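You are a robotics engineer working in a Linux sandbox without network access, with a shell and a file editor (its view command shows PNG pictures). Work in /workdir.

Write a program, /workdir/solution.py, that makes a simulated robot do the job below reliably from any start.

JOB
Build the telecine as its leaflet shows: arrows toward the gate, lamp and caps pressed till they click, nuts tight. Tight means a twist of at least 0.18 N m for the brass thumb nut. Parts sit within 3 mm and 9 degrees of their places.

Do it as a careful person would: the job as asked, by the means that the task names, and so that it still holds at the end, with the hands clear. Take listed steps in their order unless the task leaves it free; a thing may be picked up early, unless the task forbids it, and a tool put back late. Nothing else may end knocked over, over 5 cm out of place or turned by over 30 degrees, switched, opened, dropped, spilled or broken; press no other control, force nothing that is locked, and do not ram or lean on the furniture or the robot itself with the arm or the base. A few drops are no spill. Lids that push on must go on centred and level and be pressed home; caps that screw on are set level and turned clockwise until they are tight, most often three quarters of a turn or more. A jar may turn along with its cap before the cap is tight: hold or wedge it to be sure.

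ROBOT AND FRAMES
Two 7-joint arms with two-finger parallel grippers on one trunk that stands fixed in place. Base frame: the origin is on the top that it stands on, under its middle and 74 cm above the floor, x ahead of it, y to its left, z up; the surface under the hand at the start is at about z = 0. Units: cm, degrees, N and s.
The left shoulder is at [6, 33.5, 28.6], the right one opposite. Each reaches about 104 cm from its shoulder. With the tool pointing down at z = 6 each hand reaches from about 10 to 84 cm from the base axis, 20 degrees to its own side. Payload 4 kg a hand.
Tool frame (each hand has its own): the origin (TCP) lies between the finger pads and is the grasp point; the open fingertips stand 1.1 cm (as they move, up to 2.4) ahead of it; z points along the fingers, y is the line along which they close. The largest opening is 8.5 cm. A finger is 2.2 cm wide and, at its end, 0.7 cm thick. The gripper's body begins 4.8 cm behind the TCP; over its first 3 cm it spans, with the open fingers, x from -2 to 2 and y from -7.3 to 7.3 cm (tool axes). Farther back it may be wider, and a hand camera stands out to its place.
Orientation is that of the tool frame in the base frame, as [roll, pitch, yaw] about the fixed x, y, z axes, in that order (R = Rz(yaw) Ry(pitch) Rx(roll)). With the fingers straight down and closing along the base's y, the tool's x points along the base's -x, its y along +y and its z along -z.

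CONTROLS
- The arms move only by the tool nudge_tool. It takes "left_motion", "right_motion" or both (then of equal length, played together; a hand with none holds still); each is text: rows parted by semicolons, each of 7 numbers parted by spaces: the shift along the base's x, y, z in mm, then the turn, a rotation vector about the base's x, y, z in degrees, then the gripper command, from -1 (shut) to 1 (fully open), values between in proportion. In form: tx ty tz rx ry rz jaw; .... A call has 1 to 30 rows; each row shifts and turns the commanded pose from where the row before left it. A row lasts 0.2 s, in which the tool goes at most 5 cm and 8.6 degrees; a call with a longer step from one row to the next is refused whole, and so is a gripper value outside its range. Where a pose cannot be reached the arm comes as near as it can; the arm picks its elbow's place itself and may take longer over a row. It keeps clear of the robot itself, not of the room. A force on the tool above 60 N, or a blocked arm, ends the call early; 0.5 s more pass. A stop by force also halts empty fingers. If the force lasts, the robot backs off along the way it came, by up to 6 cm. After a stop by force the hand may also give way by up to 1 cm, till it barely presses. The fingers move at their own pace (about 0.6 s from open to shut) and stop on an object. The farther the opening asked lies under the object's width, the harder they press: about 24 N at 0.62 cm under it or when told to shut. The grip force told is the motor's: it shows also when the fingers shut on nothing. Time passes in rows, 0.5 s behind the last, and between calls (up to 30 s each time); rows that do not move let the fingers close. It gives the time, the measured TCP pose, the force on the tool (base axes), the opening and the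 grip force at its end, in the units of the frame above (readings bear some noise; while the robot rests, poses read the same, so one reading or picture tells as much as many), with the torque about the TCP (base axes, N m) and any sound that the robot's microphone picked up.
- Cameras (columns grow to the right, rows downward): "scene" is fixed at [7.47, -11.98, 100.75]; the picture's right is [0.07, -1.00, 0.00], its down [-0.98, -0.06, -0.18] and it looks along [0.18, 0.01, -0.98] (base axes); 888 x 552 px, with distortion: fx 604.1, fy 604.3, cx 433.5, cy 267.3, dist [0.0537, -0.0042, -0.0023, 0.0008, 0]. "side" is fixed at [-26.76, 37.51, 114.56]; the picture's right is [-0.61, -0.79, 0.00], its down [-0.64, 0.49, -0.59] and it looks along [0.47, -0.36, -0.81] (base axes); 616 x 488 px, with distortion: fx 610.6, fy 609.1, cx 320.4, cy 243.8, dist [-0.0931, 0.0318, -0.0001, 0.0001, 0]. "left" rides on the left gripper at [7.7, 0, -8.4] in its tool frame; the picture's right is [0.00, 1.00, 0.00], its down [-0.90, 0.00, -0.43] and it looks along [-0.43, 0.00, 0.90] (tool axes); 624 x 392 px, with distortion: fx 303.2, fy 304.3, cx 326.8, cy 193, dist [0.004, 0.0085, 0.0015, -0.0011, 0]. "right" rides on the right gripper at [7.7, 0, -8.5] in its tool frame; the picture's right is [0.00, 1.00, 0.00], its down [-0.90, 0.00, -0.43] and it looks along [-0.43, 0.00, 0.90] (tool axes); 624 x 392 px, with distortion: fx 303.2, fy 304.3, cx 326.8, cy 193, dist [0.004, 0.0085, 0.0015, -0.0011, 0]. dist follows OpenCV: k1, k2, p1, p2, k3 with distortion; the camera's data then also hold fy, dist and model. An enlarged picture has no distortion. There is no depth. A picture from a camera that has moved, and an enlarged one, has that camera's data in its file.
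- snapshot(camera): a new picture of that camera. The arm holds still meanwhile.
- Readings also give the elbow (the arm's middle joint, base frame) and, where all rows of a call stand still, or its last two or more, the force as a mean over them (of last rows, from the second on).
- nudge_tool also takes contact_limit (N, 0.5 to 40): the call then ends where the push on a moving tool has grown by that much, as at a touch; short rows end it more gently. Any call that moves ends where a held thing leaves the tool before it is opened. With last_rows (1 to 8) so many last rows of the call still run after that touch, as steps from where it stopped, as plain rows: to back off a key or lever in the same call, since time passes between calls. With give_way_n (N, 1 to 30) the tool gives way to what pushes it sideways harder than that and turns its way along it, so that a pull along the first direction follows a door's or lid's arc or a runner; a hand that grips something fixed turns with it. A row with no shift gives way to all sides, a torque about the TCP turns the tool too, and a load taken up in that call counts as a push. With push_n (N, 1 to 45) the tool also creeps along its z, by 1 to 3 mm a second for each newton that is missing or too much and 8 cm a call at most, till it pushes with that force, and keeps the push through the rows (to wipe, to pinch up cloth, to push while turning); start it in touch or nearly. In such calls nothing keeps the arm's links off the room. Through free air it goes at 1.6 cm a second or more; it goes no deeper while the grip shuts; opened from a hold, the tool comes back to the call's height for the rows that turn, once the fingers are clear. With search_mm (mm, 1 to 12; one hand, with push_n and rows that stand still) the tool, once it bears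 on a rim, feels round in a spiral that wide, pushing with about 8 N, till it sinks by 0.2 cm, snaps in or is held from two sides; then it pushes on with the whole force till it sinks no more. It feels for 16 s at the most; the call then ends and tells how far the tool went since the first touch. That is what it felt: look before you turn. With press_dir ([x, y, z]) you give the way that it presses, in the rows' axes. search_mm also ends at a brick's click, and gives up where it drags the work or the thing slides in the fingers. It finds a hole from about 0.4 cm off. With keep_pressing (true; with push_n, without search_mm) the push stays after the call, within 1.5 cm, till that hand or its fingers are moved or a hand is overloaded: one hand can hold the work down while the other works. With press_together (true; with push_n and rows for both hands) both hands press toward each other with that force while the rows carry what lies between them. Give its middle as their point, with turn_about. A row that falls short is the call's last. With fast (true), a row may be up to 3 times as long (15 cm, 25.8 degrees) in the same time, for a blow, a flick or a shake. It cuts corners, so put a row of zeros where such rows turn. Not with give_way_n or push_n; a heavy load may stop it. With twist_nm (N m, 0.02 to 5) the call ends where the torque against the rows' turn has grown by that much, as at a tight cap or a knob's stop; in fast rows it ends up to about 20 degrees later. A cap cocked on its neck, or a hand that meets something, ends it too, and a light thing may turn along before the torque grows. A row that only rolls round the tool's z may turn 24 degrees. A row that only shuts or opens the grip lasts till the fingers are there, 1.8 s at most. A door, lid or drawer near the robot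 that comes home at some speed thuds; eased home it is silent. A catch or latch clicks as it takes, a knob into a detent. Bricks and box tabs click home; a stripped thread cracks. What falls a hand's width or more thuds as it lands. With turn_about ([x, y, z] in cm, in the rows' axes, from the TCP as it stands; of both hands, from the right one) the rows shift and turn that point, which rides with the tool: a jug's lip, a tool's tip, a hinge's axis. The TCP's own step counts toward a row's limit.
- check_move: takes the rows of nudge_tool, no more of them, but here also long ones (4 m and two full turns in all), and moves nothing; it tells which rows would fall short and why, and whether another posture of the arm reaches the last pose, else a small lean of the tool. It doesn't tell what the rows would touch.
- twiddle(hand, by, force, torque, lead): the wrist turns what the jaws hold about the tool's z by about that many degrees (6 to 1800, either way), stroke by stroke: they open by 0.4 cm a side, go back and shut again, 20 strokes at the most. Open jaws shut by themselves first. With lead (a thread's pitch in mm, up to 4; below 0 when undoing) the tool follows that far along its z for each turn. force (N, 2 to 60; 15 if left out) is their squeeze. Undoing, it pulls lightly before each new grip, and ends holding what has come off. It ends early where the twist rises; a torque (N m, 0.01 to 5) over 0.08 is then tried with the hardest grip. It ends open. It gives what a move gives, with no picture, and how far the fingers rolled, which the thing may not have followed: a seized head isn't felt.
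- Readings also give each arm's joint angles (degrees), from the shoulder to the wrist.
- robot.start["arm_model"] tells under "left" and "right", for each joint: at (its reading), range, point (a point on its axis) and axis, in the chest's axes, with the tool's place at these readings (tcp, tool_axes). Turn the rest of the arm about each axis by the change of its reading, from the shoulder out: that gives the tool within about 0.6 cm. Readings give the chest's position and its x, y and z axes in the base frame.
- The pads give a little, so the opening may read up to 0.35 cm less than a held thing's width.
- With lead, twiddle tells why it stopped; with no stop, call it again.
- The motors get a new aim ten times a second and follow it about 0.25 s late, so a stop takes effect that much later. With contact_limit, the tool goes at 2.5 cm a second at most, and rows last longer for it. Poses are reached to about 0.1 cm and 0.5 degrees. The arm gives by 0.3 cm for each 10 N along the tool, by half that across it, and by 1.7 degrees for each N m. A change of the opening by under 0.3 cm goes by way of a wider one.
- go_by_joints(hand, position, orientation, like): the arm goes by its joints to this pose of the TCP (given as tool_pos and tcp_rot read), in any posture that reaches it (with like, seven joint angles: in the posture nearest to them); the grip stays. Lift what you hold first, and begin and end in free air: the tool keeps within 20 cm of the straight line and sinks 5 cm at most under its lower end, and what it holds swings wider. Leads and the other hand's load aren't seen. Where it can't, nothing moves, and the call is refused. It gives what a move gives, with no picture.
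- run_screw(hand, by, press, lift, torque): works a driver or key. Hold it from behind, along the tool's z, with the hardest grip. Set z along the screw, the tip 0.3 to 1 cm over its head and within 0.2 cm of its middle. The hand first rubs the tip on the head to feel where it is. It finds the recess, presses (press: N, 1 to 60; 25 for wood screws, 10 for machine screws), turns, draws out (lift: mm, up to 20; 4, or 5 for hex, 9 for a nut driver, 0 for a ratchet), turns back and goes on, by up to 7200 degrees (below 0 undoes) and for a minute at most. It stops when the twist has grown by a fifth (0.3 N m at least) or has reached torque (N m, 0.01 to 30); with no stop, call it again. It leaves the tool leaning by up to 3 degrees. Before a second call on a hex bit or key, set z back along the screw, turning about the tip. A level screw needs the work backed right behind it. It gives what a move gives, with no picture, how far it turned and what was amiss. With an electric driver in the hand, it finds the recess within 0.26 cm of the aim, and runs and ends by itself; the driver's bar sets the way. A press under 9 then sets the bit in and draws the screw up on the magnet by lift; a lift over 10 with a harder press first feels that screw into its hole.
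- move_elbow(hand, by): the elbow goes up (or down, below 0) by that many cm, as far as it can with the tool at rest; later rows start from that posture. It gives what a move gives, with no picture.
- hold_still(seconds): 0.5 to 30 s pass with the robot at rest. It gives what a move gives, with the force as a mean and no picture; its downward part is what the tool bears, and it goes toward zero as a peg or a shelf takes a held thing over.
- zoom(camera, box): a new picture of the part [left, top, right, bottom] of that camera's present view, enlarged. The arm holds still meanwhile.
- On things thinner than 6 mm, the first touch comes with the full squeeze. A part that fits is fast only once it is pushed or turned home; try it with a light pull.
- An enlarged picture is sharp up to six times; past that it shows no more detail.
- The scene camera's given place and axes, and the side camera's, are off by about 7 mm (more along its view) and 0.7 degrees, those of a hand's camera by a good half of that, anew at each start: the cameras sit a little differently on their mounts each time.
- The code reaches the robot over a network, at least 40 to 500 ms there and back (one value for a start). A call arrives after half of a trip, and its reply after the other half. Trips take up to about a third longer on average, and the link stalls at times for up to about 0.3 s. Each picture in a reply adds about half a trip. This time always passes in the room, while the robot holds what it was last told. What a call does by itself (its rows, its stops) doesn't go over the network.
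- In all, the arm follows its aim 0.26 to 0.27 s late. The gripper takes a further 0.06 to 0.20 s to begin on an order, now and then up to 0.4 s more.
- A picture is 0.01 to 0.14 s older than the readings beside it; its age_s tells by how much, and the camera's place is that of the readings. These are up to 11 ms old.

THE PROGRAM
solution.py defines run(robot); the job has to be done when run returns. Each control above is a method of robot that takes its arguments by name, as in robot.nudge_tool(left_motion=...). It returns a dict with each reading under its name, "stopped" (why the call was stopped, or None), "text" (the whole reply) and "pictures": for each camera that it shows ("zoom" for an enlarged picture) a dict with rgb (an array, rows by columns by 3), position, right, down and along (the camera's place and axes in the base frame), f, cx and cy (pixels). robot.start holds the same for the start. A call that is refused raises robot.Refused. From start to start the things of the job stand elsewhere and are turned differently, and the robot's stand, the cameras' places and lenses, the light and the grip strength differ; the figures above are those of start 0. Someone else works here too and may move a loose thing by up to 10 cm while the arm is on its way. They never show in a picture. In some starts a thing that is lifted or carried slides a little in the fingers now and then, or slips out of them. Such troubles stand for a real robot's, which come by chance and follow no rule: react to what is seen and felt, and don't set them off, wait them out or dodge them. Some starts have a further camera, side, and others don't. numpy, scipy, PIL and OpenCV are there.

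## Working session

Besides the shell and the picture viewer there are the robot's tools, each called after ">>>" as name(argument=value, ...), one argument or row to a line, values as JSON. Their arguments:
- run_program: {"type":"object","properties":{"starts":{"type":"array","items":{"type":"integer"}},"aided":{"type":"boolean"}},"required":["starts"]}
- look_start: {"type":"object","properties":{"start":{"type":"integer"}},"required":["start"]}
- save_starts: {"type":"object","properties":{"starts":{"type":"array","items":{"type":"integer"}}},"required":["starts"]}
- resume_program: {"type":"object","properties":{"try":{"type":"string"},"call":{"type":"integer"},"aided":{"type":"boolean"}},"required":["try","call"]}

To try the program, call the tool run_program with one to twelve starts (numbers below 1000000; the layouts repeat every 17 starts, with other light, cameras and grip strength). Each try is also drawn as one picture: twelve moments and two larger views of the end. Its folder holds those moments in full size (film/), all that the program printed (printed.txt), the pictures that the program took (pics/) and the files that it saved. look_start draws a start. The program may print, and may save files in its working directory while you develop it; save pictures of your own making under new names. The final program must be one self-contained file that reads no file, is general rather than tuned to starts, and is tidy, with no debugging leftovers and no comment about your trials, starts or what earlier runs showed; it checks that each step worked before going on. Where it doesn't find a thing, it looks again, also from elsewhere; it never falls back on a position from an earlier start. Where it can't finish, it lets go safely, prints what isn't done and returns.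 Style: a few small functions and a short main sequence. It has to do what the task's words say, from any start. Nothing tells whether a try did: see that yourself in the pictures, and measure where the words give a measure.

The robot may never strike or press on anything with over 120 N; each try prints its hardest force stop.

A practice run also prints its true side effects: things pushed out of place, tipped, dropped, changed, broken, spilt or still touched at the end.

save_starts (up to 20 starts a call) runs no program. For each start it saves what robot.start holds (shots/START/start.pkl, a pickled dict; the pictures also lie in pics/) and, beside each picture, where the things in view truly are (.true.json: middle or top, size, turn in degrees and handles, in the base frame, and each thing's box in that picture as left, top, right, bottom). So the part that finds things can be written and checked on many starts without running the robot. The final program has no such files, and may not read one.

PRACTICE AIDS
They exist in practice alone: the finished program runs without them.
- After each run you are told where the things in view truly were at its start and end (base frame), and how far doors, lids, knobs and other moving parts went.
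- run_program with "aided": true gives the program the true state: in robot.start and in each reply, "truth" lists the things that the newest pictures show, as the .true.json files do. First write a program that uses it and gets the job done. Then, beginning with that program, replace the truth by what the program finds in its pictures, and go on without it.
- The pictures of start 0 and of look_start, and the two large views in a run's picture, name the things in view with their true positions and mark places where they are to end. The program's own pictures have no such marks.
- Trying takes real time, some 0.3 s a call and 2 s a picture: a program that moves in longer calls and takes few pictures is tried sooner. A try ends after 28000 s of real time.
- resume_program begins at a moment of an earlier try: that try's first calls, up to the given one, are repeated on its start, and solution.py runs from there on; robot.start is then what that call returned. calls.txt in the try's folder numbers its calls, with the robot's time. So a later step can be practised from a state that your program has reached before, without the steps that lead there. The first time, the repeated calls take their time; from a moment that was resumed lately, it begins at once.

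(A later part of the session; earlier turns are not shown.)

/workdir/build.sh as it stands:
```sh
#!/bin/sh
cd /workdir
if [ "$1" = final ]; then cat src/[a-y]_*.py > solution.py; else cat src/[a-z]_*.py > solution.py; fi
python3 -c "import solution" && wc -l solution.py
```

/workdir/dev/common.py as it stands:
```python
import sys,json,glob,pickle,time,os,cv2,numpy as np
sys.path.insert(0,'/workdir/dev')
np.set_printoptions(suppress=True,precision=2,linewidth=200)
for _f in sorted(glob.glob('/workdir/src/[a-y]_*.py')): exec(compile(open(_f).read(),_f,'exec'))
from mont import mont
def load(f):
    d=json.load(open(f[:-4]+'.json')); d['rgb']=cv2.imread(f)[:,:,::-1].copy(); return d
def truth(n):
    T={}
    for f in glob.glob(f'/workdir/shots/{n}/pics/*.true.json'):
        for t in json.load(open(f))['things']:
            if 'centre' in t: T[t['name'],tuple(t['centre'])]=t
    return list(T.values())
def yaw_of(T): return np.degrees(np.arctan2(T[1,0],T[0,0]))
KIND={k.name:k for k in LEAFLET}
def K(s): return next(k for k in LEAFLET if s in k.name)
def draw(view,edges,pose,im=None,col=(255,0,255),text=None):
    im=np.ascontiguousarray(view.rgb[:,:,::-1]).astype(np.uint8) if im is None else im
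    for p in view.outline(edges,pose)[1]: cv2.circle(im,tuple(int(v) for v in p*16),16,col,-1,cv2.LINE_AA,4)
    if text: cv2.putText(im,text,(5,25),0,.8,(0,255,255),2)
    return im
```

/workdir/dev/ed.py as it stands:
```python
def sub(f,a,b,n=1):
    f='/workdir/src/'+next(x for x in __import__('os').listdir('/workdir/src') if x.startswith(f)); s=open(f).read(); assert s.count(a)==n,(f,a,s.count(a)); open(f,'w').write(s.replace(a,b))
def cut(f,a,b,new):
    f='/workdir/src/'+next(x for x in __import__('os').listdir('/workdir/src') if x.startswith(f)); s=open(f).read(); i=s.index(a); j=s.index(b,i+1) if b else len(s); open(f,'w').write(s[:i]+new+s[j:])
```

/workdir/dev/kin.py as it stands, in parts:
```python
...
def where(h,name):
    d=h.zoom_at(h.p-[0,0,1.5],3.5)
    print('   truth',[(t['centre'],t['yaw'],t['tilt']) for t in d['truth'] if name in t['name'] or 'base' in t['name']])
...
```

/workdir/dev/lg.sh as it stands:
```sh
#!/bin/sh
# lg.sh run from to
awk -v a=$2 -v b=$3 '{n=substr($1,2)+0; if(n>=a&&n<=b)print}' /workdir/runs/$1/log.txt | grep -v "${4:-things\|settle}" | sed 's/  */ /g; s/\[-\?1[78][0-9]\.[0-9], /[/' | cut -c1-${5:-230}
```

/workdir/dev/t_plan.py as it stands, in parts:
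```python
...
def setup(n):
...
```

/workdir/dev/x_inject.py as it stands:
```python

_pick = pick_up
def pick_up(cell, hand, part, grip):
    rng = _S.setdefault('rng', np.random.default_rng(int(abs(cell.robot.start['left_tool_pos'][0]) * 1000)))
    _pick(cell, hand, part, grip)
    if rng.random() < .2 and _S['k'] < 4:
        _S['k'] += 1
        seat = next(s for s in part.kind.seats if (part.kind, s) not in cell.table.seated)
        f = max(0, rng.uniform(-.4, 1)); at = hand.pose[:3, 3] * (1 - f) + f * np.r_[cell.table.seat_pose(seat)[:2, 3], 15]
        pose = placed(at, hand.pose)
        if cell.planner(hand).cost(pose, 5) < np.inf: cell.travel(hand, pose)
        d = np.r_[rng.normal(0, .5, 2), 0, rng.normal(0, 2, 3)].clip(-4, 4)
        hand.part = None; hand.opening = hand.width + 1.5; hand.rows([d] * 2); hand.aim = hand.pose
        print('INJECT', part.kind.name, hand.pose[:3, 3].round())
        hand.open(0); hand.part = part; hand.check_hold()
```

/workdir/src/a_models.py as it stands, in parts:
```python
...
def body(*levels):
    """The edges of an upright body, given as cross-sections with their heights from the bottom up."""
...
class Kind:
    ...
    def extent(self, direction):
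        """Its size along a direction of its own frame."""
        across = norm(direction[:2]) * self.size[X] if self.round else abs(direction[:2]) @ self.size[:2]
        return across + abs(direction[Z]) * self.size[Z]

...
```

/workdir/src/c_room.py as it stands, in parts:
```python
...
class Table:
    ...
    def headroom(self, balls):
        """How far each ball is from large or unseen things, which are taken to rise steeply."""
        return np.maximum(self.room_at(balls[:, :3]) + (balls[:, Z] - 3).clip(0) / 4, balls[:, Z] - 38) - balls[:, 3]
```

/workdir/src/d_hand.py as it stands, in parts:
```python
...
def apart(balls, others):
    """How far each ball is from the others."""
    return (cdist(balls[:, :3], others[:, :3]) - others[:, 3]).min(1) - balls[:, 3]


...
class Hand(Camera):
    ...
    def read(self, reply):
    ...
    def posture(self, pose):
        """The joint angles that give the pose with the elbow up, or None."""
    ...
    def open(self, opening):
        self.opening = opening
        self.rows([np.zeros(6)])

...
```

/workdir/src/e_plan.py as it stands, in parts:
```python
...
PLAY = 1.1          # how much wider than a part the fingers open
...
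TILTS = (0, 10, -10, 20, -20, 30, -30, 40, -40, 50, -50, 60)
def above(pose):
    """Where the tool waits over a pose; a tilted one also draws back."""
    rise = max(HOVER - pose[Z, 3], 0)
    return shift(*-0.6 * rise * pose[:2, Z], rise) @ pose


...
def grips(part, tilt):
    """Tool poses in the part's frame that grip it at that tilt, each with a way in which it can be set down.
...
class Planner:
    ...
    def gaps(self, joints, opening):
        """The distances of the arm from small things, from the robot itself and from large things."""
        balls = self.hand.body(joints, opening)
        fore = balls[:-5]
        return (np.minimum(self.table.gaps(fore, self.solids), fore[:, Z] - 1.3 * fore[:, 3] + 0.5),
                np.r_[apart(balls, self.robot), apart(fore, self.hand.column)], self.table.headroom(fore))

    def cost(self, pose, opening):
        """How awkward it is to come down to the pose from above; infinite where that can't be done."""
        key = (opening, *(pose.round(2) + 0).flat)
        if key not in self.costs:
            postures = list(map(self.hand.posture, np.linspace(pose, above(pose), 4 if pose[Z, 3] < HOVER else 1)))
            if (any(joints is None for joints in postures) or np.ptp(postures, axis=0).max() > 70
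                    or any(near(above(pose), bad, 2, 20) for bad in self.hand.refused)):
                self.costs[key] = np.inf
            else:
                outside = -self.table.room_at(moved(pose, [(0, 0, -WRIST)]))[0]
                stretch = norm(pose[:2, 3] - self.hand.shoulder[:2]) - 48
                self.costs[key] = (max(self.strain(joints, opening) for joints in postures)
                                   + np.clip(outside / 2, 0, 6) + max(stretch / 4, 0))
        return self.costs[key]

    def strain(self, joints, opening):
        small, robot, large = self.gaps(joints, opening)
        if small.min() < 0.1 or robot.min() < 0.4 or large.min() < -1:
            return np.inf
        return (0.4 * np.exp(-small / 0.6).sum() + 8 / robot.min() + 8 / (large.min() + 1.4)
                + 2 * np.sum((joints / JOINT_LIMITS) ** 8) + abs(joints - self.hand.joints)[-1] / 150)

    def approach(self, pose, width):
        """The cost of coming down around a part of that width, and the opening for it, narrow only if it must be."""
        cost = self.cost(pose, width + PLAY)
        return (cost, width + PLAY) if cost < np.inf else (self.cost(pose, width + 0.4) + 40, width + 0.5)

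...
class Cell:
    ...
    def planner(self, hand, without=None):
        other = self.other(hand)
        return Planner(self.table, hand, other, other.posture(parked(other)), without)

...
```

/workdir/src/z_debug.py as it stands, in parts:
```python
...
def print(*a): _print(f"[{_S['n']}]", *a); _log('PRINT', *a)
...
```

```bash
cd /workdir && dev/lg.sh 015_start3 310 332 xxx 600 | cut -c1-420; grep -h CHECK runs/01[35]*/log.txt | cut -c1-500
```

```text
[311 802] fit insert green lens block 23.0 0.97 [ 40.62 -16.62 5.8 ] y88.7 t0.0 up [0. 0. 1.] d [0.05 0.04 0. 0. 0. 0.08]
[311 802] DONE green lens block (0, -4.4, 5.8, 0)
[312 802] things pla(25,29,5.8) pla(25,20,2.8) ora(25,-44,4.3) ora(17,-21,4.1) pla(35,-33,1.8) pla(20,-29,1.9) pla(42,29,6.0) pla(14,16,2.6)
[313 806] . l swing/swing [37.74, 15.05, 29.79] [0.2, 56.5] F [0.2, -0.1, 0.0] w 3.44 0.2 q[ 30. 9. 0. 98. -0. 73. -86.]
[314 809] . l swing/swing [35.01, 46.53, 45.02] [0.3, 115.1] F [0.8, -0.2, 0.4] w 3.44 0.1 q[-16. 1. 9. 79. -0. 100. -89.]
[315 809] things ora(25,-44,4.3) ora(17,-21,4.1) pla(35,-33,1.8) pla(20,-29,1.9) pla(24,30,6.0) pla(33,30,5.6) pla(42,30,5.6) pla(14,16,2.8) pla(25,20,2.7)
[316 809] things ora(24,-44,4.1) ora(17,-21,4.1) pla(35,-33,2.0) pla(20,-29,1.9) pla(42,29,6.0) pla(33,29,6.0) pla(25,20,2.4) pla(14,16,2.6) pla(24,30,5.9)
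[317 810] . r swing/swing [34.97, -46.61, 44.98] [0.0, -115.1] F [-0.2, 0.2, 0.1] w 5.01 0.0 q[-26. 1. -1. 79. 0. 100. -90.]
[318 810] things pla(42,29,6.0) pla(33,29,6.0) pla(25,20,2.4) pla(14,16,2.6) pla(24,30,5.9) ora(24,-44,4.3) ora(17,-21,4.4) blu(5,-43,3.1) pla(21,-29,2.0) pla(35,-34,1.7)
[319 814] . r swing/swing [21.42, -45.66, 29.97] [4.3, -75.5] F [0.2, 0.4, 0.4] w 5.01 0.1 q[-28. -7. 4. 115. 5. 81. -44.]
[320 818] . r swing/swing [7.85, -44.74, 14.96] [20.2, -30.2] F [0.0, 0.1, -1.2] w 5.01 0.1 q[-57. 5. 0. 143. 12. 51. 19.]
[322 819] . r close_look/open [7.87, -44.75, 14.97] [20.1, -30.2] F [-0.2, 0.4, 0.0] w 5.01 0.0 
[323 819] things pla(42,29,6.0) pla(33,29,6.0) pla(25,20,2.4) pla(14,16,2.6) pla(24,30,5.9) ora(24,-44,4.3) ora(17,-21,4.4) pla(21,-29,2.0) pla(35,-34,1.7) blu(6,-43,3.6)
[324 819] fit identify blue lamp block 23.9 0.79 [ 5.87 -43.5 1.6 ] y5.3 t0.0 up [0. 0. 1.]
[324 819] fit best_of blue lamp block 1.7 0.63 [ 5.47 -42.95 1.2 ] y-173.7 t0.0 up [0. 1. 0.] d [ -0.1 0.34 -0. -0. -0. -173.69]
[324 819] fit best_of blue lamp block 0.1 0.58 [ 6.4 -43.32 1.7 ] y146.0 t-90.0 up [-1. 0. 0.] d [ 0.83 -0.03 -0. 0. -0. -168.98]
[324 819] fit best_of blue lamp block 5.2 0.73 [ 5.79 -43.07 1.2 ] y6.4 t-0.0 up [-0. -1. 0.] d [ 0.22 0.21 -0. -0. -0. -173.61]
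[324 819] fit best_of blue lamp block 2.5 0.66 [ 5.95 -43.49 1.7 ] y78.4 t90.0 up [ 1. -0. 0.] d [ 0.37 -0.2 -0. 0. 0. -83.2 ]
[324 819] fit best_of blue lamp block 5.9 0.75 [ 6.1 -43.7 1.6] y-171.7 t0.0 up [ 0. 0. -1.] d [ 0.53 -0.42 0. -0. -0. -171.65]
[324 819] SEEN blue lamp block [ 5.58 -43.28 1.4 ] -> [ 5.87 -43.5 1.6 ] y5.3 t0.0 [0. 0. 1.] 23.9 0.79 TRUE ([5.9, -43.5, 1.6], -174.0, 0)
[324 819] PLAN blue lamp block right [ 7.15 -43.38 3.56] y5.3 t-50.0 -> [36.5 5. 1.6] y165.0 t0.0
[325 825] . r swing/swing [12.42, -42.87, 14.99] [49.9, 5.1] F [0.3, -0.2, -0.1] w 5.01 0.0 q[-14. 30. -0. 132. 16. 67. 6.]
[326 825] CHECK right hand would fall short: row 4, 5, 6 (row 4: the arm would meet the robot's body; short by 0.7 cm and 0.0 degrees; no clear posture reaches the last pose from here; it does with the tool turned by [10.0, 1.0, -11.0] degrees about the base axes)
[326 825] PRINT Setback: the right hand does not reach down there.
[327 825] things blu!(6,-44,2.4) ora(25,-44,4.3) ora(17,-21,4.1) pla(35,-33,1.8) pla(20,-29,1.9) pla(42,29,6.0) pla(33,29,6.0) pla(25,20,2.4) pla(14,16,2.6) pla(24,29,5.9)
[328 828] . r swing/swing [8.26, -44.85, 14.98] [20.1, -29.9] F [-0.1, -0.2, -0.8] w 5.01 0.1 q[-55. 5. 2. 142. 11. 51. 18.]
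[330 829] . r close_look/open [8.27, -44.85, 14.98] [20.2, -29.8] F [-0.2, 0.6, -0.1] w 5.01 0.1 
[331 829] things ora(25,-44,4.3) ora(17,-21,4.1) pla(35,-33,1.8) pla(20,-29,1.9) pla(42,29,6.0) pla(33,29,6.0) pla(25,20,2.4) pla(14,16,2.6) pla(24,29,5.9) blu(6,-43,3.5)
[332 829] fit identify blue lamp block 23.9 0.79 [ 5.86 -43.52 1.6 ] y5.2 t0.0 up [0. 0. 1.]
[332 829] fit best_of blue lamp block 2.0 0.62 [ 5.44 -42.96 1.2 ] y-173.7 t0.0 up [0. 1. 0.] d [ -0.14 0.36 -0. -0. -0. -173.68]
[332 829] fit best_of blue lamp block 1.2 0.60 [ 6.42 -43.32 1.7 ] y135.2 t-90.0 up [-1. 0. 0.] d [ 0.85 -0. -0. 0. 0. -179.77]
[332 829] fit best_of blue lamp block 5.1 0.71 [ 5.79 -43.09 1.2 ] y6.5 t-0.0 up [-0. -1. 0.] d [ 0.21 0.23 -0. -0. 0. -173.52]
[332 829] fit best_of blue lamp block 0.6 0.60 [ 6.46 -43.13 1.7 ] y-12.0 t90.0 up [ 1. -0. 0.] d [ 0.88 0.19 -0. -0. 0. -173.6 ]
[332 829] fit best_of blue lamp block 3.3 0.70 [ 6.23 -43.66 1.6 ] y-174.5 t0.0 up [ 0. 0. -1.] d [ 0.66 -0.34 0. -0. -0. -174.51]
[332 829] SEEN blue lamp block [ 5.58 -43.32 1.4 ] -> [ 5.86 -43.52 1.6 ] y5.2 t0.0 [0. 0. 1.] 23.9 0.79 TRUE ([5.9, -43.5, 1.6], -174.0, 0)
[332 829] PRINT Setback: no hand can take the blue lamp block.
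[326 825]   CHECK right hand would fall short: row 4, 5, 6 (row 4: the arm would meet the robot's body; short by 0.7 cm and 0.0 degrees; no clear posture reaches the last pose from here; it does with the tool turned by [10.0, 1.0, -11.0] degrees about the base axes)
```

View /workdir/runs/015_start3/film.png

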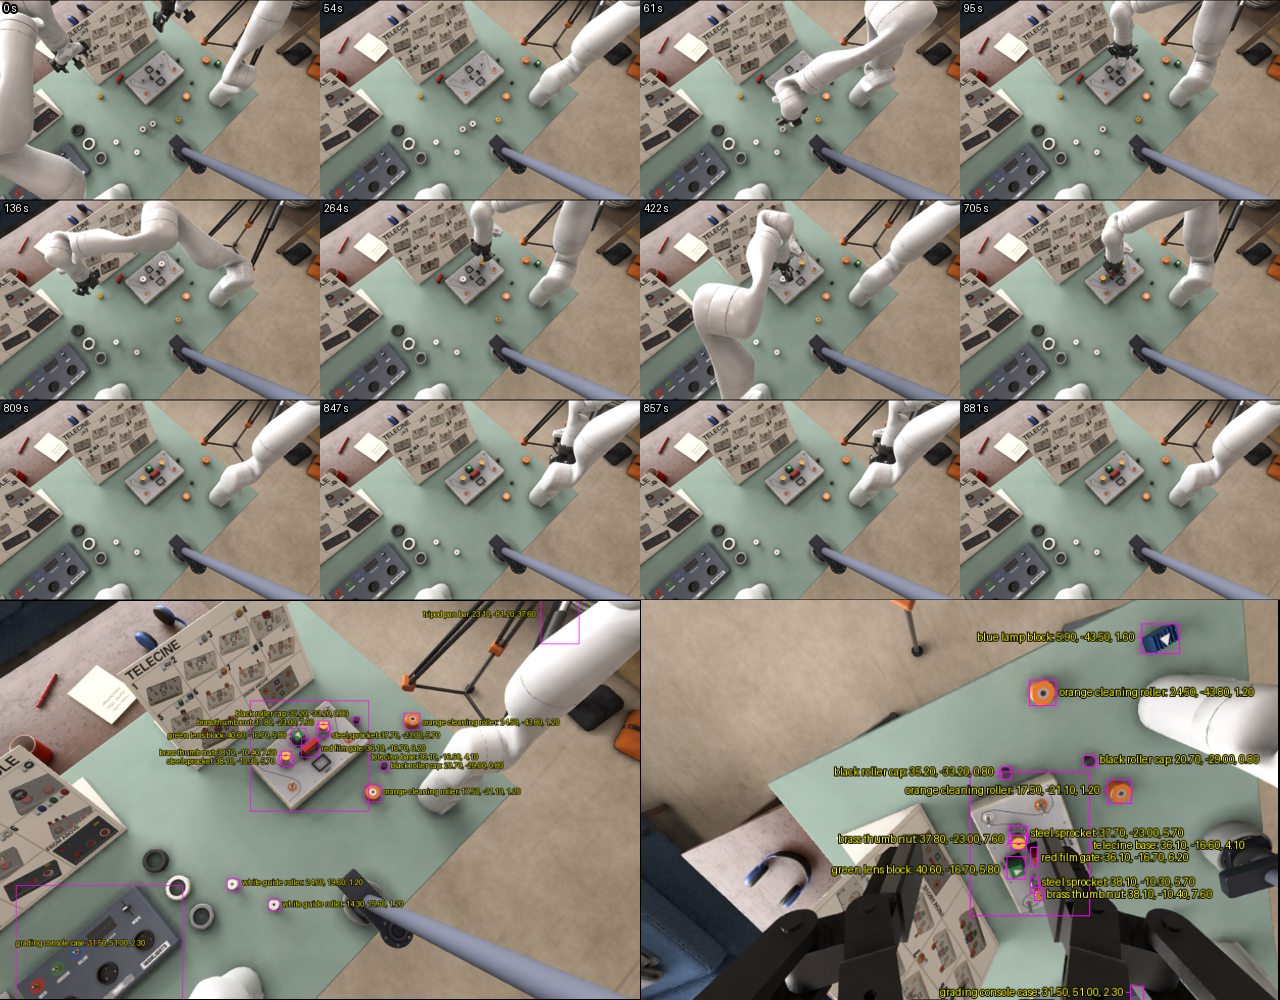

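```bash
cd /workdir/dev && cat > tmp.py <<'E'
from ed import *
cut('e','''        """The distances of the arm from small''','    def cost(','''        """The distances of the arm from small things, from the robot itself and from large things.

        Unseen room high over the table around the arm's own column may be used where nothing else will do.
        """
        balls = self.hand.body(joints, opening)
        fore = balls[:-5]
        own = (norm(fore[:, :2] - self.hand.shoulder[:2], axis=1) < 36) & (fore[:, Z] - fore[:, 3] > 6)
        return (np.minimum(self.table.gaps(fore, self.solids), fore[:, Z] - 1.3 * fore[:, 3] + 0.5),
                np.r_[apart(balls, self.robot), apart(fore, self.hand.column)],
                self.table.headroom(fore).clip(np.where(own, -0.9, -np.inf)))

''')
E
python3 tmp.py; cd ..; ./build.sh; timeout 300 python3 dev/t_plan.py 3 20 37 4 10 12; python3 - <<'E'
import json,glob
for n in (0,3,9,12):
  for f in glob.glob(f'/workdir/shots/{n}/pics/*.true.json'):
    for t in json.load(open(f))['things']:
        if 'tripod' in t['name'] or 'leaflet' in t['name']: print(n,{k:v for k,v in t.items() if k!='box'})
E
```

```text
1449 solution.py
3 12s stee:R(10) stee:R(6) bras:R-10(13) bras:R(8)+ red:R(9) gree:R-20(23)>[23.  4.]R(7) blue:R-50(inf)>[23.  4.]R(5) oran:R-10(11) oran:L(11) blac:R(9) blac:L(12) whit:R(10) whit:R(7)
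20 12s stee:R(10) stee:R(6) bras:R-10(12) bras:R(8)+ red:R(8) gree:L-40(35)++>[36.  5.]L(8) blue:R-50(inf)>[36.  5.]R(6) oran:R-10(13) oran:L(9) blac:R(9) blac:L(12) whit:R(10) whit:R(6)
37 13s stee:R(10) stee:R(6) bras:R-10(13) bras:R(8)+ red:R(8) gree:R-20(26)>[23.  4.]R(7) blue:R-50(inf)>[23.  4.]R(5) oran:R-10(12) oran:L(11) blac:R(10) blac:L(12) whit:R(10) whit:R(6)
4 14s stee:R(10) stee:R-10(17) bras:R(5) bras:R(9)+ red:R(8) gree:R-30(24)>[32.  0.]R(6) blue:R10(14) oran:R(6)+ oran:R-20(17) blac:R(7) blac:L-10(22) whit:L-10(15) whit:L(12)
10 24s stee:L-20(23)>[46. 16.]L(7) stee:L(5) bras:L(8) bras:L(5) red:L(8) gree:R(10) blue:R(7) oran:R-10(9) oran:R(7) blac:R(7) blac:R-40(35)>[30. 10.]R(5) whit:R(7) whit:R(5)
12 9s stee:R-10(16) stee:R(6) bras:R-10(11) bras:R(6) red:R(8) gree:R(6) blue:R(10) oran:R-20(17) oran:R(8) blac:R-20(18) blac:R(7) whit:R(8) whit:R-20(16)
3 {'name': 'telecine leaflet', 'centre': [62.8, -13.6, 13.3], 'size': [42.0, 19.3, 26.5], 'yaw': -91.0, 'tilt': 0, 'foot_top_z': [0.0, 26.5]}
3 {'name': 'telecine leaflet', 'centre': [62.8, -13.6, 13.3], 'size': [42.0, 19.3, 26.5], 'yaw': -91.0, 'tilt': 0, 'foot_top_z': [0.0, 26.5]}
3 {'name': 'telecine leaflet', 'centre': [62.8, -13.6, 13.3], 'size': [42.0, 19.3, 26.5], 'yaw': -91.0, 'tilt': 0, 'foot_top_z': [0.0, 26.5]}
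3 {'name': 'telecine leaflet', 'centre': [62.8, -13.6, 13.3], 'size': [42.0, 19.3, 26.5], 'yaw': -91.0, 'tilt': 0, 'foot_top_z': [0.0, 26.5]}
9 {'name': 'telecine leaflet', 'centre': [61.1, -1.9, 13.3], 'size': [42.0, 19.3, 26.5], 'yaw': -92.0, 'tilt': 0, 'foot_top_z': [0.0, 26.5]}
9 {'name': 'telecine leaflet', 'centre': [61.1, -1.9, 13.3], 'size': [42.0, 19.3, 26.5], 'yaw': -92.0, 'tilt': 0, 'foot_top_z': [0.0, 26.5]}
9 {'name': 'telecine leaflet', 'centre': [61.1, -1.9, 13.3], 'size': [42.0, 19.3, 26.5], 'yaw': -92.0, 'tilt': 0, 'foot_top_z': [0.0, 26.5]}
9 {'name': 'telecine leaflet', 'centre': [61.1, -1.9, 13.3], 'size': [42.0, 19.3, 26.5], 'yaw': -92.0, 'tilt': 0, 'foot_top_z': [0.0, 26.5]}
12 {'name': 'grading console leaflet', 'centre': [62.9, 1.0, 13.3], 'size': [42.0, 19.3, 26.5], 'yaw': -90.0, 'tilt': 0, 'foot_top_z': [0.0, 26.5]}
12 {'name': 'grading console leaflet', 'centre': [62.9, 1.0, 13.3], 'size': [42.0, 19.3, 26.5], 'yaw': -90.0, 'tilt': 0, 'foot_top_z': [0.0, 26.5]}
12 {'name': 'grading console leaflet', 'centre': [62.9, 1.0, 13.3], 'size': [42.0, 19.3, 26.5], 'yaw': -90.0, 'tilt': 0, 'foot_top_z': [0.0, 26.5]}
12 {'name': 'grading console leaflet', 'centre': [62.9, 1.0, 13.3], 'size': [42.0, 19.3, 26.5], 'yaw': -90.0, 'tilt': 0, 'foot_top_z': [0.0, 26.5]}
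```

```bash
cd /workdir && cat > dev/t_why.py <<'E'
import sys
exec(open('/workdir/dev/t_plan.py').read().split("if __name__")[0])
c=setup(int(sys.argv[1])); k=K(sys.argv[2]); print(c.hands[1].shoulder)
for p in [x for x in c.table.things if x.kind is k]:
    R=[]
    for h in c.hands:
        pl=c.planner(h,p)
        for ti in TILTS:
            for g,r in grips(p,ti):
                Q=[h.posture(x) for x in np.linspace(p.pose@g,above(p.pose@g),4)]
                if Q[0] is not None:
                    G=np.min([[x.min() for x in pl.gaps(q,k.extent(g[:3,Y])+PLAY)] for q in Q if q is not None],0); R.append((np.minimum(G-(.1,3,-1),0).sum(),h.name[0],ti,round(yaw_of(p.pose@g)),G,pl.approach(p.pose@g,k.extent(g[:3,Y])),Q[0].round(),None if Q[-1] is None else Q[-1].round()))
    print(p.at)
    for r in sorted(R,key=lambda r:-r[0])[:12]: print(*r[1:])
E
python3 dev/t_why.py 3 lamp
```

```text
[  6.   -33.02  28.56]
[  5.9 -43.5   1.6]
r -30 -84 [ 1.84  4.64 -0.9 ] (np.float64(23.97369965251705), np.float64(4.5)) [-87.  37.   0. 141.   2.  32.   0.] [-86.  19.   0. 129.   1.  62.   1.]
r -50 6 [1.42 0.8  1.96] (np.float64(14.860987194672154), np.float64(3.5000000000000004)) [-18.  53.   0. 141.  30.  38.  -9.] [-14.  30.   0. 132.  16.  67.   6.]
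r -50 -174 [ 1.79  2.07 -3.61] (np.float64(inf), np.float64(2.9)) [-152.   52.    0.  137.  -25.   42.    5.] [-156.   32.    0.  128.  -15.   70.   -7.]
r -40 -84 [ 1.85  4.7  -6.13] (np.float64(inf), np.float64(3.9000000000000004)) [-86.  44.   0. 132.   2.  44.   0.] [-86.  28.   0. 121.   1.  71.   1.]
l 10 -84 [ 1.78 -7.83  0.5 ] (np.float64(inf), np.float64(3.9000000000000004)) [91. 73.  0. 30.  1. 67. -7.] [91. 65.  0. 26.  1. 79. -7.]
l 40 -84 [ 1.85 -7.53 -3.72] (np.float64(inf), np.float64(3.9000000000000004)) [ 92.  57.   0.  82.  83.   5. -90.] [ 93.  42.   0.  90.  36.  10. -42.]
l -40 96 [ 1.85 -7.53 -3.72] (np.float64(inf), np.float64(3.9)) [92. 57.  0. 82. 83.  5. 90.] [ 93.  42.   0.  90.  36.  10. 138.]
l 20 -84 [  1.82 -10.34  -1.25] (np.float64(inf), np.float64(3.9000000000000004)) [91. 63.  0. 54.  4. 42. -9.] [91. 52.  0. 56.  3. 51. -9.]
l 60 -84 [ 1.79 -7.01 -4.66] (np.float64(inf), np.float64(3.9000000000000004)) [ 94.  62.   0.  97. -13. -39.   5.] [ 95.  44.   0. 111. -17. -35.   8.]
l -50 96 [ 1.74 -7.25 -4.87] (np.float64(inf), np.float64(3.9)) [  93.   59.    0.   91.  -20.  -20. -167.] [  94.   41.    0.  102.  -31.  -15. -156.]
l 50 -84 [ 1.83 -7.25 -4.87] (np.float64(inf), np.float64(3.9000000000000004)) [ 93.  59.   0.  91. -20. -20.  13.] [ 94.  41.   0. 102. -31. -15.  24.]
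l -30 96 [ 1.84 -8.99 -3.61] (np.float64(inf), np.float64(3.9)) [ 92.  59.   0.  70.  11.  21. 163.] [ 92.  46.   0.  75.   8.  29. 166.]
```

```bash
cd /workdir/dev && cat > tmp.py <<'E'
from ed import *
sub('e','axis=1) < 36)','axis=1) < 40)')
sub('e','8 / robot.min() +','8 / (robot.min() - 0.39) +')
E
python3 tmp.py; cd ..; ./build.sh; timeout 300 python3 dev/t_plan.py 3 20 37 4 10 12;  python3 dev/t_why.py 20 lamp | head -6; dev/lg.sh 015_start13 88 130 "things\|best_of\|settle" 200
```

```text
1449 solution.py
3 12s stee:R(10) stee:R(6) bras:R-10(13) bras:R(8)+ red:R(9) gree:R-20(24)>[23.  4.]R(7) blue:R-30(inf)>[36.  5.]R(6) oran:R-10(11) oran:L(11) blac:R(9) blac:L(13) whit:R(10) whit:R(7)
20 10s stee:R(10) stee:R(6) bras:R-10(13) bras:R(8)+ red:R(8) gree:L-40(36)++>[36.  5.]L(8) blue:R-30(inf)>[20. -8.]R(8) oran:R-10(14) oran:L(9) blac:R(9) blac:L(13) whit:R(10) whit:R(7)
37 10s stee:R(10) stee:R(6) bras:R-10(13) bras:R(8)+ red:R(8) gree:R-20(26)>[23.  4.]R(7) blue:R-30(inf)>[36.  5.]R(6) oran:R-10(12) oran:L(11) blac:R(10) blac:L(13) whit:R(10) whit:R(7)
4 18s stee:R(10) stee:R-20(20) bras:R(5) bras:R(9)+ red:R(8) gree:R-30(24)>[32.  0.]R(6) blue:R10(14) oran:R(6)+ oran:R-20(17) blac:R(7) blac:R-30(22)>[32.  0.]R(5) whit:L-10(20) whit:L(12)
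10 18s stee:L-20(24)>[46. 16.]L(7) stee:L(5) bras:L(8) bras:L(5) red:L(8) gree:R(10) blue:R(7) oran:R-10(9) oran:R(7) blac:R(7) blac:R-40(35)>[30. 10.]R(5) whit:R(7) whit:R(6)
12 8s stee:R-10(16) stee:R(6) bras:R-10(11) bras:R(6) red:R(8) gree:R(6) blue:R(10) oran:R-20(17) oran:R(8) blac:R-20(18) blac:R(7) whit:R(8) whit:R-20(16)
[  6.   -33.    28.58]
[  5.9 -43.5   1.6]
r -30 -84 [ 1.84  4.66 -0.9 ] (np.float64(25.120253771667606), np.float64(4.5)) [-87.  38.   0. 140.   2.  32.   0.] [-86.  19.   0. 129.   1.  62.   1.]
r -50 6 [1.42 0.81 1.5 ] (np.float64(24.089934204142683), np.float64(3.5000000000000004)) [-18.  53.   0. 141.  30.  38.  -9.] [-14.  30.   0. 132.  16.  67.   6.]
r -50 -174 [ 1.79  2.09 -3.61] (np.float64(inf), np.float64(2.9)) [-152.   52.    0.  137.  -25.   42.    5.] [-156.   32.    0.  128.  -15.   70.   -7.]
r -40 -84 [ 1.85  4.72 -8.14] (np.float64(inf), np.float64(3.9000000000000004)) [-86.  44.   0. 132.   2.  44.   0.] [-86.  28.   0. 121.   1.  71.   1.]
[89 164] fit pick_up steel sprocket 15.5 0.91 [48.89 10.28 1.2 ] y-2.1 t0.0 up [0. 0. 1.] d [ 0.01 0. 0. 0. 0. -0.04]
[90 171] . l pick_up/move [48.96, 10.24, 2.54] [0.2, 42.9] F [-0.2, 0.6, -0.9] w 4.11 0.1 
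[91 172] . l pick_up/open [48.97, 10.26, 2.64] [0.2, 42.9] F [-0.3, -0.8, 1.4] w 3.09 28.9 
[92 174] . l pick_up/move [48.82, 10.32, 15.06] [0.1, 42.9] F [0.3, -0.8, -0.7] w 0.01 16.0 
[92 174] PRINT Setback: the steel sprocket has slipped out.
[93 175] . l lift/move [48.83, 10.32, 15.06] [0.2, 42.9] F [-0.4, -0.2, -1.0] w 0.01 15.6 q[ 28. 33. 0. 92. -0. 55. -70.] stopped in row 1 (left hand): the held thing left the tool; the commanded pose
[94 176] . l lift/move [48.82, 10.32, 15.05] [0.2, 42.9] F [0.7, -0.4, 0.2] w 0.01 15.3 
[95 177] . l get_ready/open [48.82, 10.32, 15.05] [0.2, 42.9] F [-0.1, 0.3, 0.2] w 8.51 0.1 
[97 179] . l swing/swing [50.73, 8.76, 14.94] [0.1, 44.7] F [0.3, 0.4, -0.1] w 8.51 0.0 q[ 29. 36. 1. 87. -1. 58. -72.]
[99 180] . l close_look/open [50.71, 8.79, 14.95] [0.1, 45.2] F [0.0, -0.4, -0.1] w 5.04 0.1 
[101 180] fit identify steel sprocket 15.3 0.91 [50.68 8.83 1.2 ] y4.3 t0.0 up [0. 0. 1.]
[101 180] SEEN steel sprocket [50.6 8.78 1.4 ] -> [50.68 8.83 1.2 ] y4.3 t0.0 [0. 0. 1.] 15.3 0.91 TRUE ([50.7, 8.8, 1.2], -178.0, 0)
[103 184] . l swing/swing [50.71, 8.79, 14.94] [0.1, 45.2] F [0.3, -0.1, 0.0] w 5.04 0.0 q[ 29. 35. 1. 87. -1. 57. -73.]
[105 185] . l close_look/open [50.72, 8.79, 14.94] [0.1, 45.2] F [-0.2, 0.3, 0.2] w 5.04 0.1 
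[107 185] fit identify steel sprocket 14.7 0.89 [50.68 8.83 1.2 ] y91.6 t0.0 up [0. 0. 1.]
[107 185] SEEN steel sprocket [50.61 8.76 1.4 ] -> [50.68 8.83 1.2 ] y91.6 t0.0 [0. 0. 1.] 14.7 0.89 TRUE ([50.7, 8.8, 1.2], -178.0, 0)
[107 185] PLAN steel sprocket left [50.68 8.83 2.73] y-163.4 t0.0 -> None
[108 189] . l swing/swing [50.71, 8.82, 30.08] [0.1, 45.2] F [0.0, -0.4, 0.3] w 5.04 0.1 q[ 29. 28. 2. 71. -1. 81. -73.]
[109 200] . l swing/swing [50.67, 8.83, 30.01] [0.1, -163.2] F [0.1, -0.2, 0.0] w 5.04 0.1 q[ 27. 28. -2. 71. 1. 81. 134.]
[110 202] . l swing/swing [50.62, 8.86, 14.94] [0.0, -163.2] F [-0.1, -0.1, -0.2] w 5.04 0.2 q[ 26. 35. -3. 88. 2. 57. 133.]
[112 204] . l pick_up/open [50.65, 8.83, 15.0] [0.1, -163.2] F [-0.8, -0.3, -0.4] w 4.1 0.1 
[114 204] fit pick_up steel sprocket 15.8 0.90 [50.67 8.8 1.2 ] y91.9 t0.0 up [0. 0. 1.] d [-0.01 -0.03 0. 0. 0. 0.3 ]
[115 210] . l pick_up/move [50.66, 8.77, 2.83] [0.0, -163.2] F [0.4, -0.8, -0.6] w 4.1 0.0 
[116 212] . l pick_up/open [50.68, 8.78, 2.87] [0.1, -163.2] F [-0.5, -0.5, 0.6] w 3.1 29.2 
[117 213] . l pick_up/move [50.61, 8.86, 15.16] [0.1, -163.2] F [0.0, -0.7, -1.7] w 3.04 29.3 
[118 216] . l swing/swing [29.61, -9.3, 14.95] [0.0, -164.8] F [-0.1, -0.6, -1.2] w 3.04 28.3 q[ 61. 33. -0. 93. 0. 55. 104.]
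[120 216] deck 1 [31.44 -2.98 0. ] y-90.0 t0.0 0.75 
[122 216] fit check_grip steel sprocket 15.3 0.87 [29.6 -9.31 12.79] y90.3 t-0.0 up [-0. 0. 1.] d [-0. 0. -0.49 0. 0. 0. ]
[123 219] . l insert/move [29.53, -9.28, 12.72] [0.0, -165.2] F [0.1, 0.0, -0.8] w 3.04 28.7 
[125 219] fit check_grip steel sprocket 14.6 0.86 [29.52 -9.29 10.57] y89.9 t-0.0 up [-0. 0. 1.] d [-0. 0. 0.02 0. 0. 0. ]
[126 221] . l insert/move [29.53, -9.29, 11.91] [0.0, -165.2] F [0.0, -0.3, -1.2] w 3.04 29.2 
[128 228] . l push_in/push [29.61, -9.43, 9.84] [0.1, -165.3] F [0.2, -0.6, 4.3] w 3.04 28.7 
[129 234] . l push_in/push [29.59, -9.27, 7.84] [0.8, -165.3] F [1.1, 0.0, 0.2] w 3.04 28.5 q[ 60. 38. -1. 98. 2. 42. 103.] the left tool went since the first touch: [-0.03, 0.18, -1.99] stopped in ro
[130 235] . l push_in/push [29.59, -9.27, 7.84] [0.8, -165.3] F [0.0, 1.5, 5.9] w 3.04 29.2 
```

```bash
cd /workdir && ./build.sh && cat dev/x_inject.py >> solution.py && python3 -c "import solution"
```

```text
1449 solution.py
```

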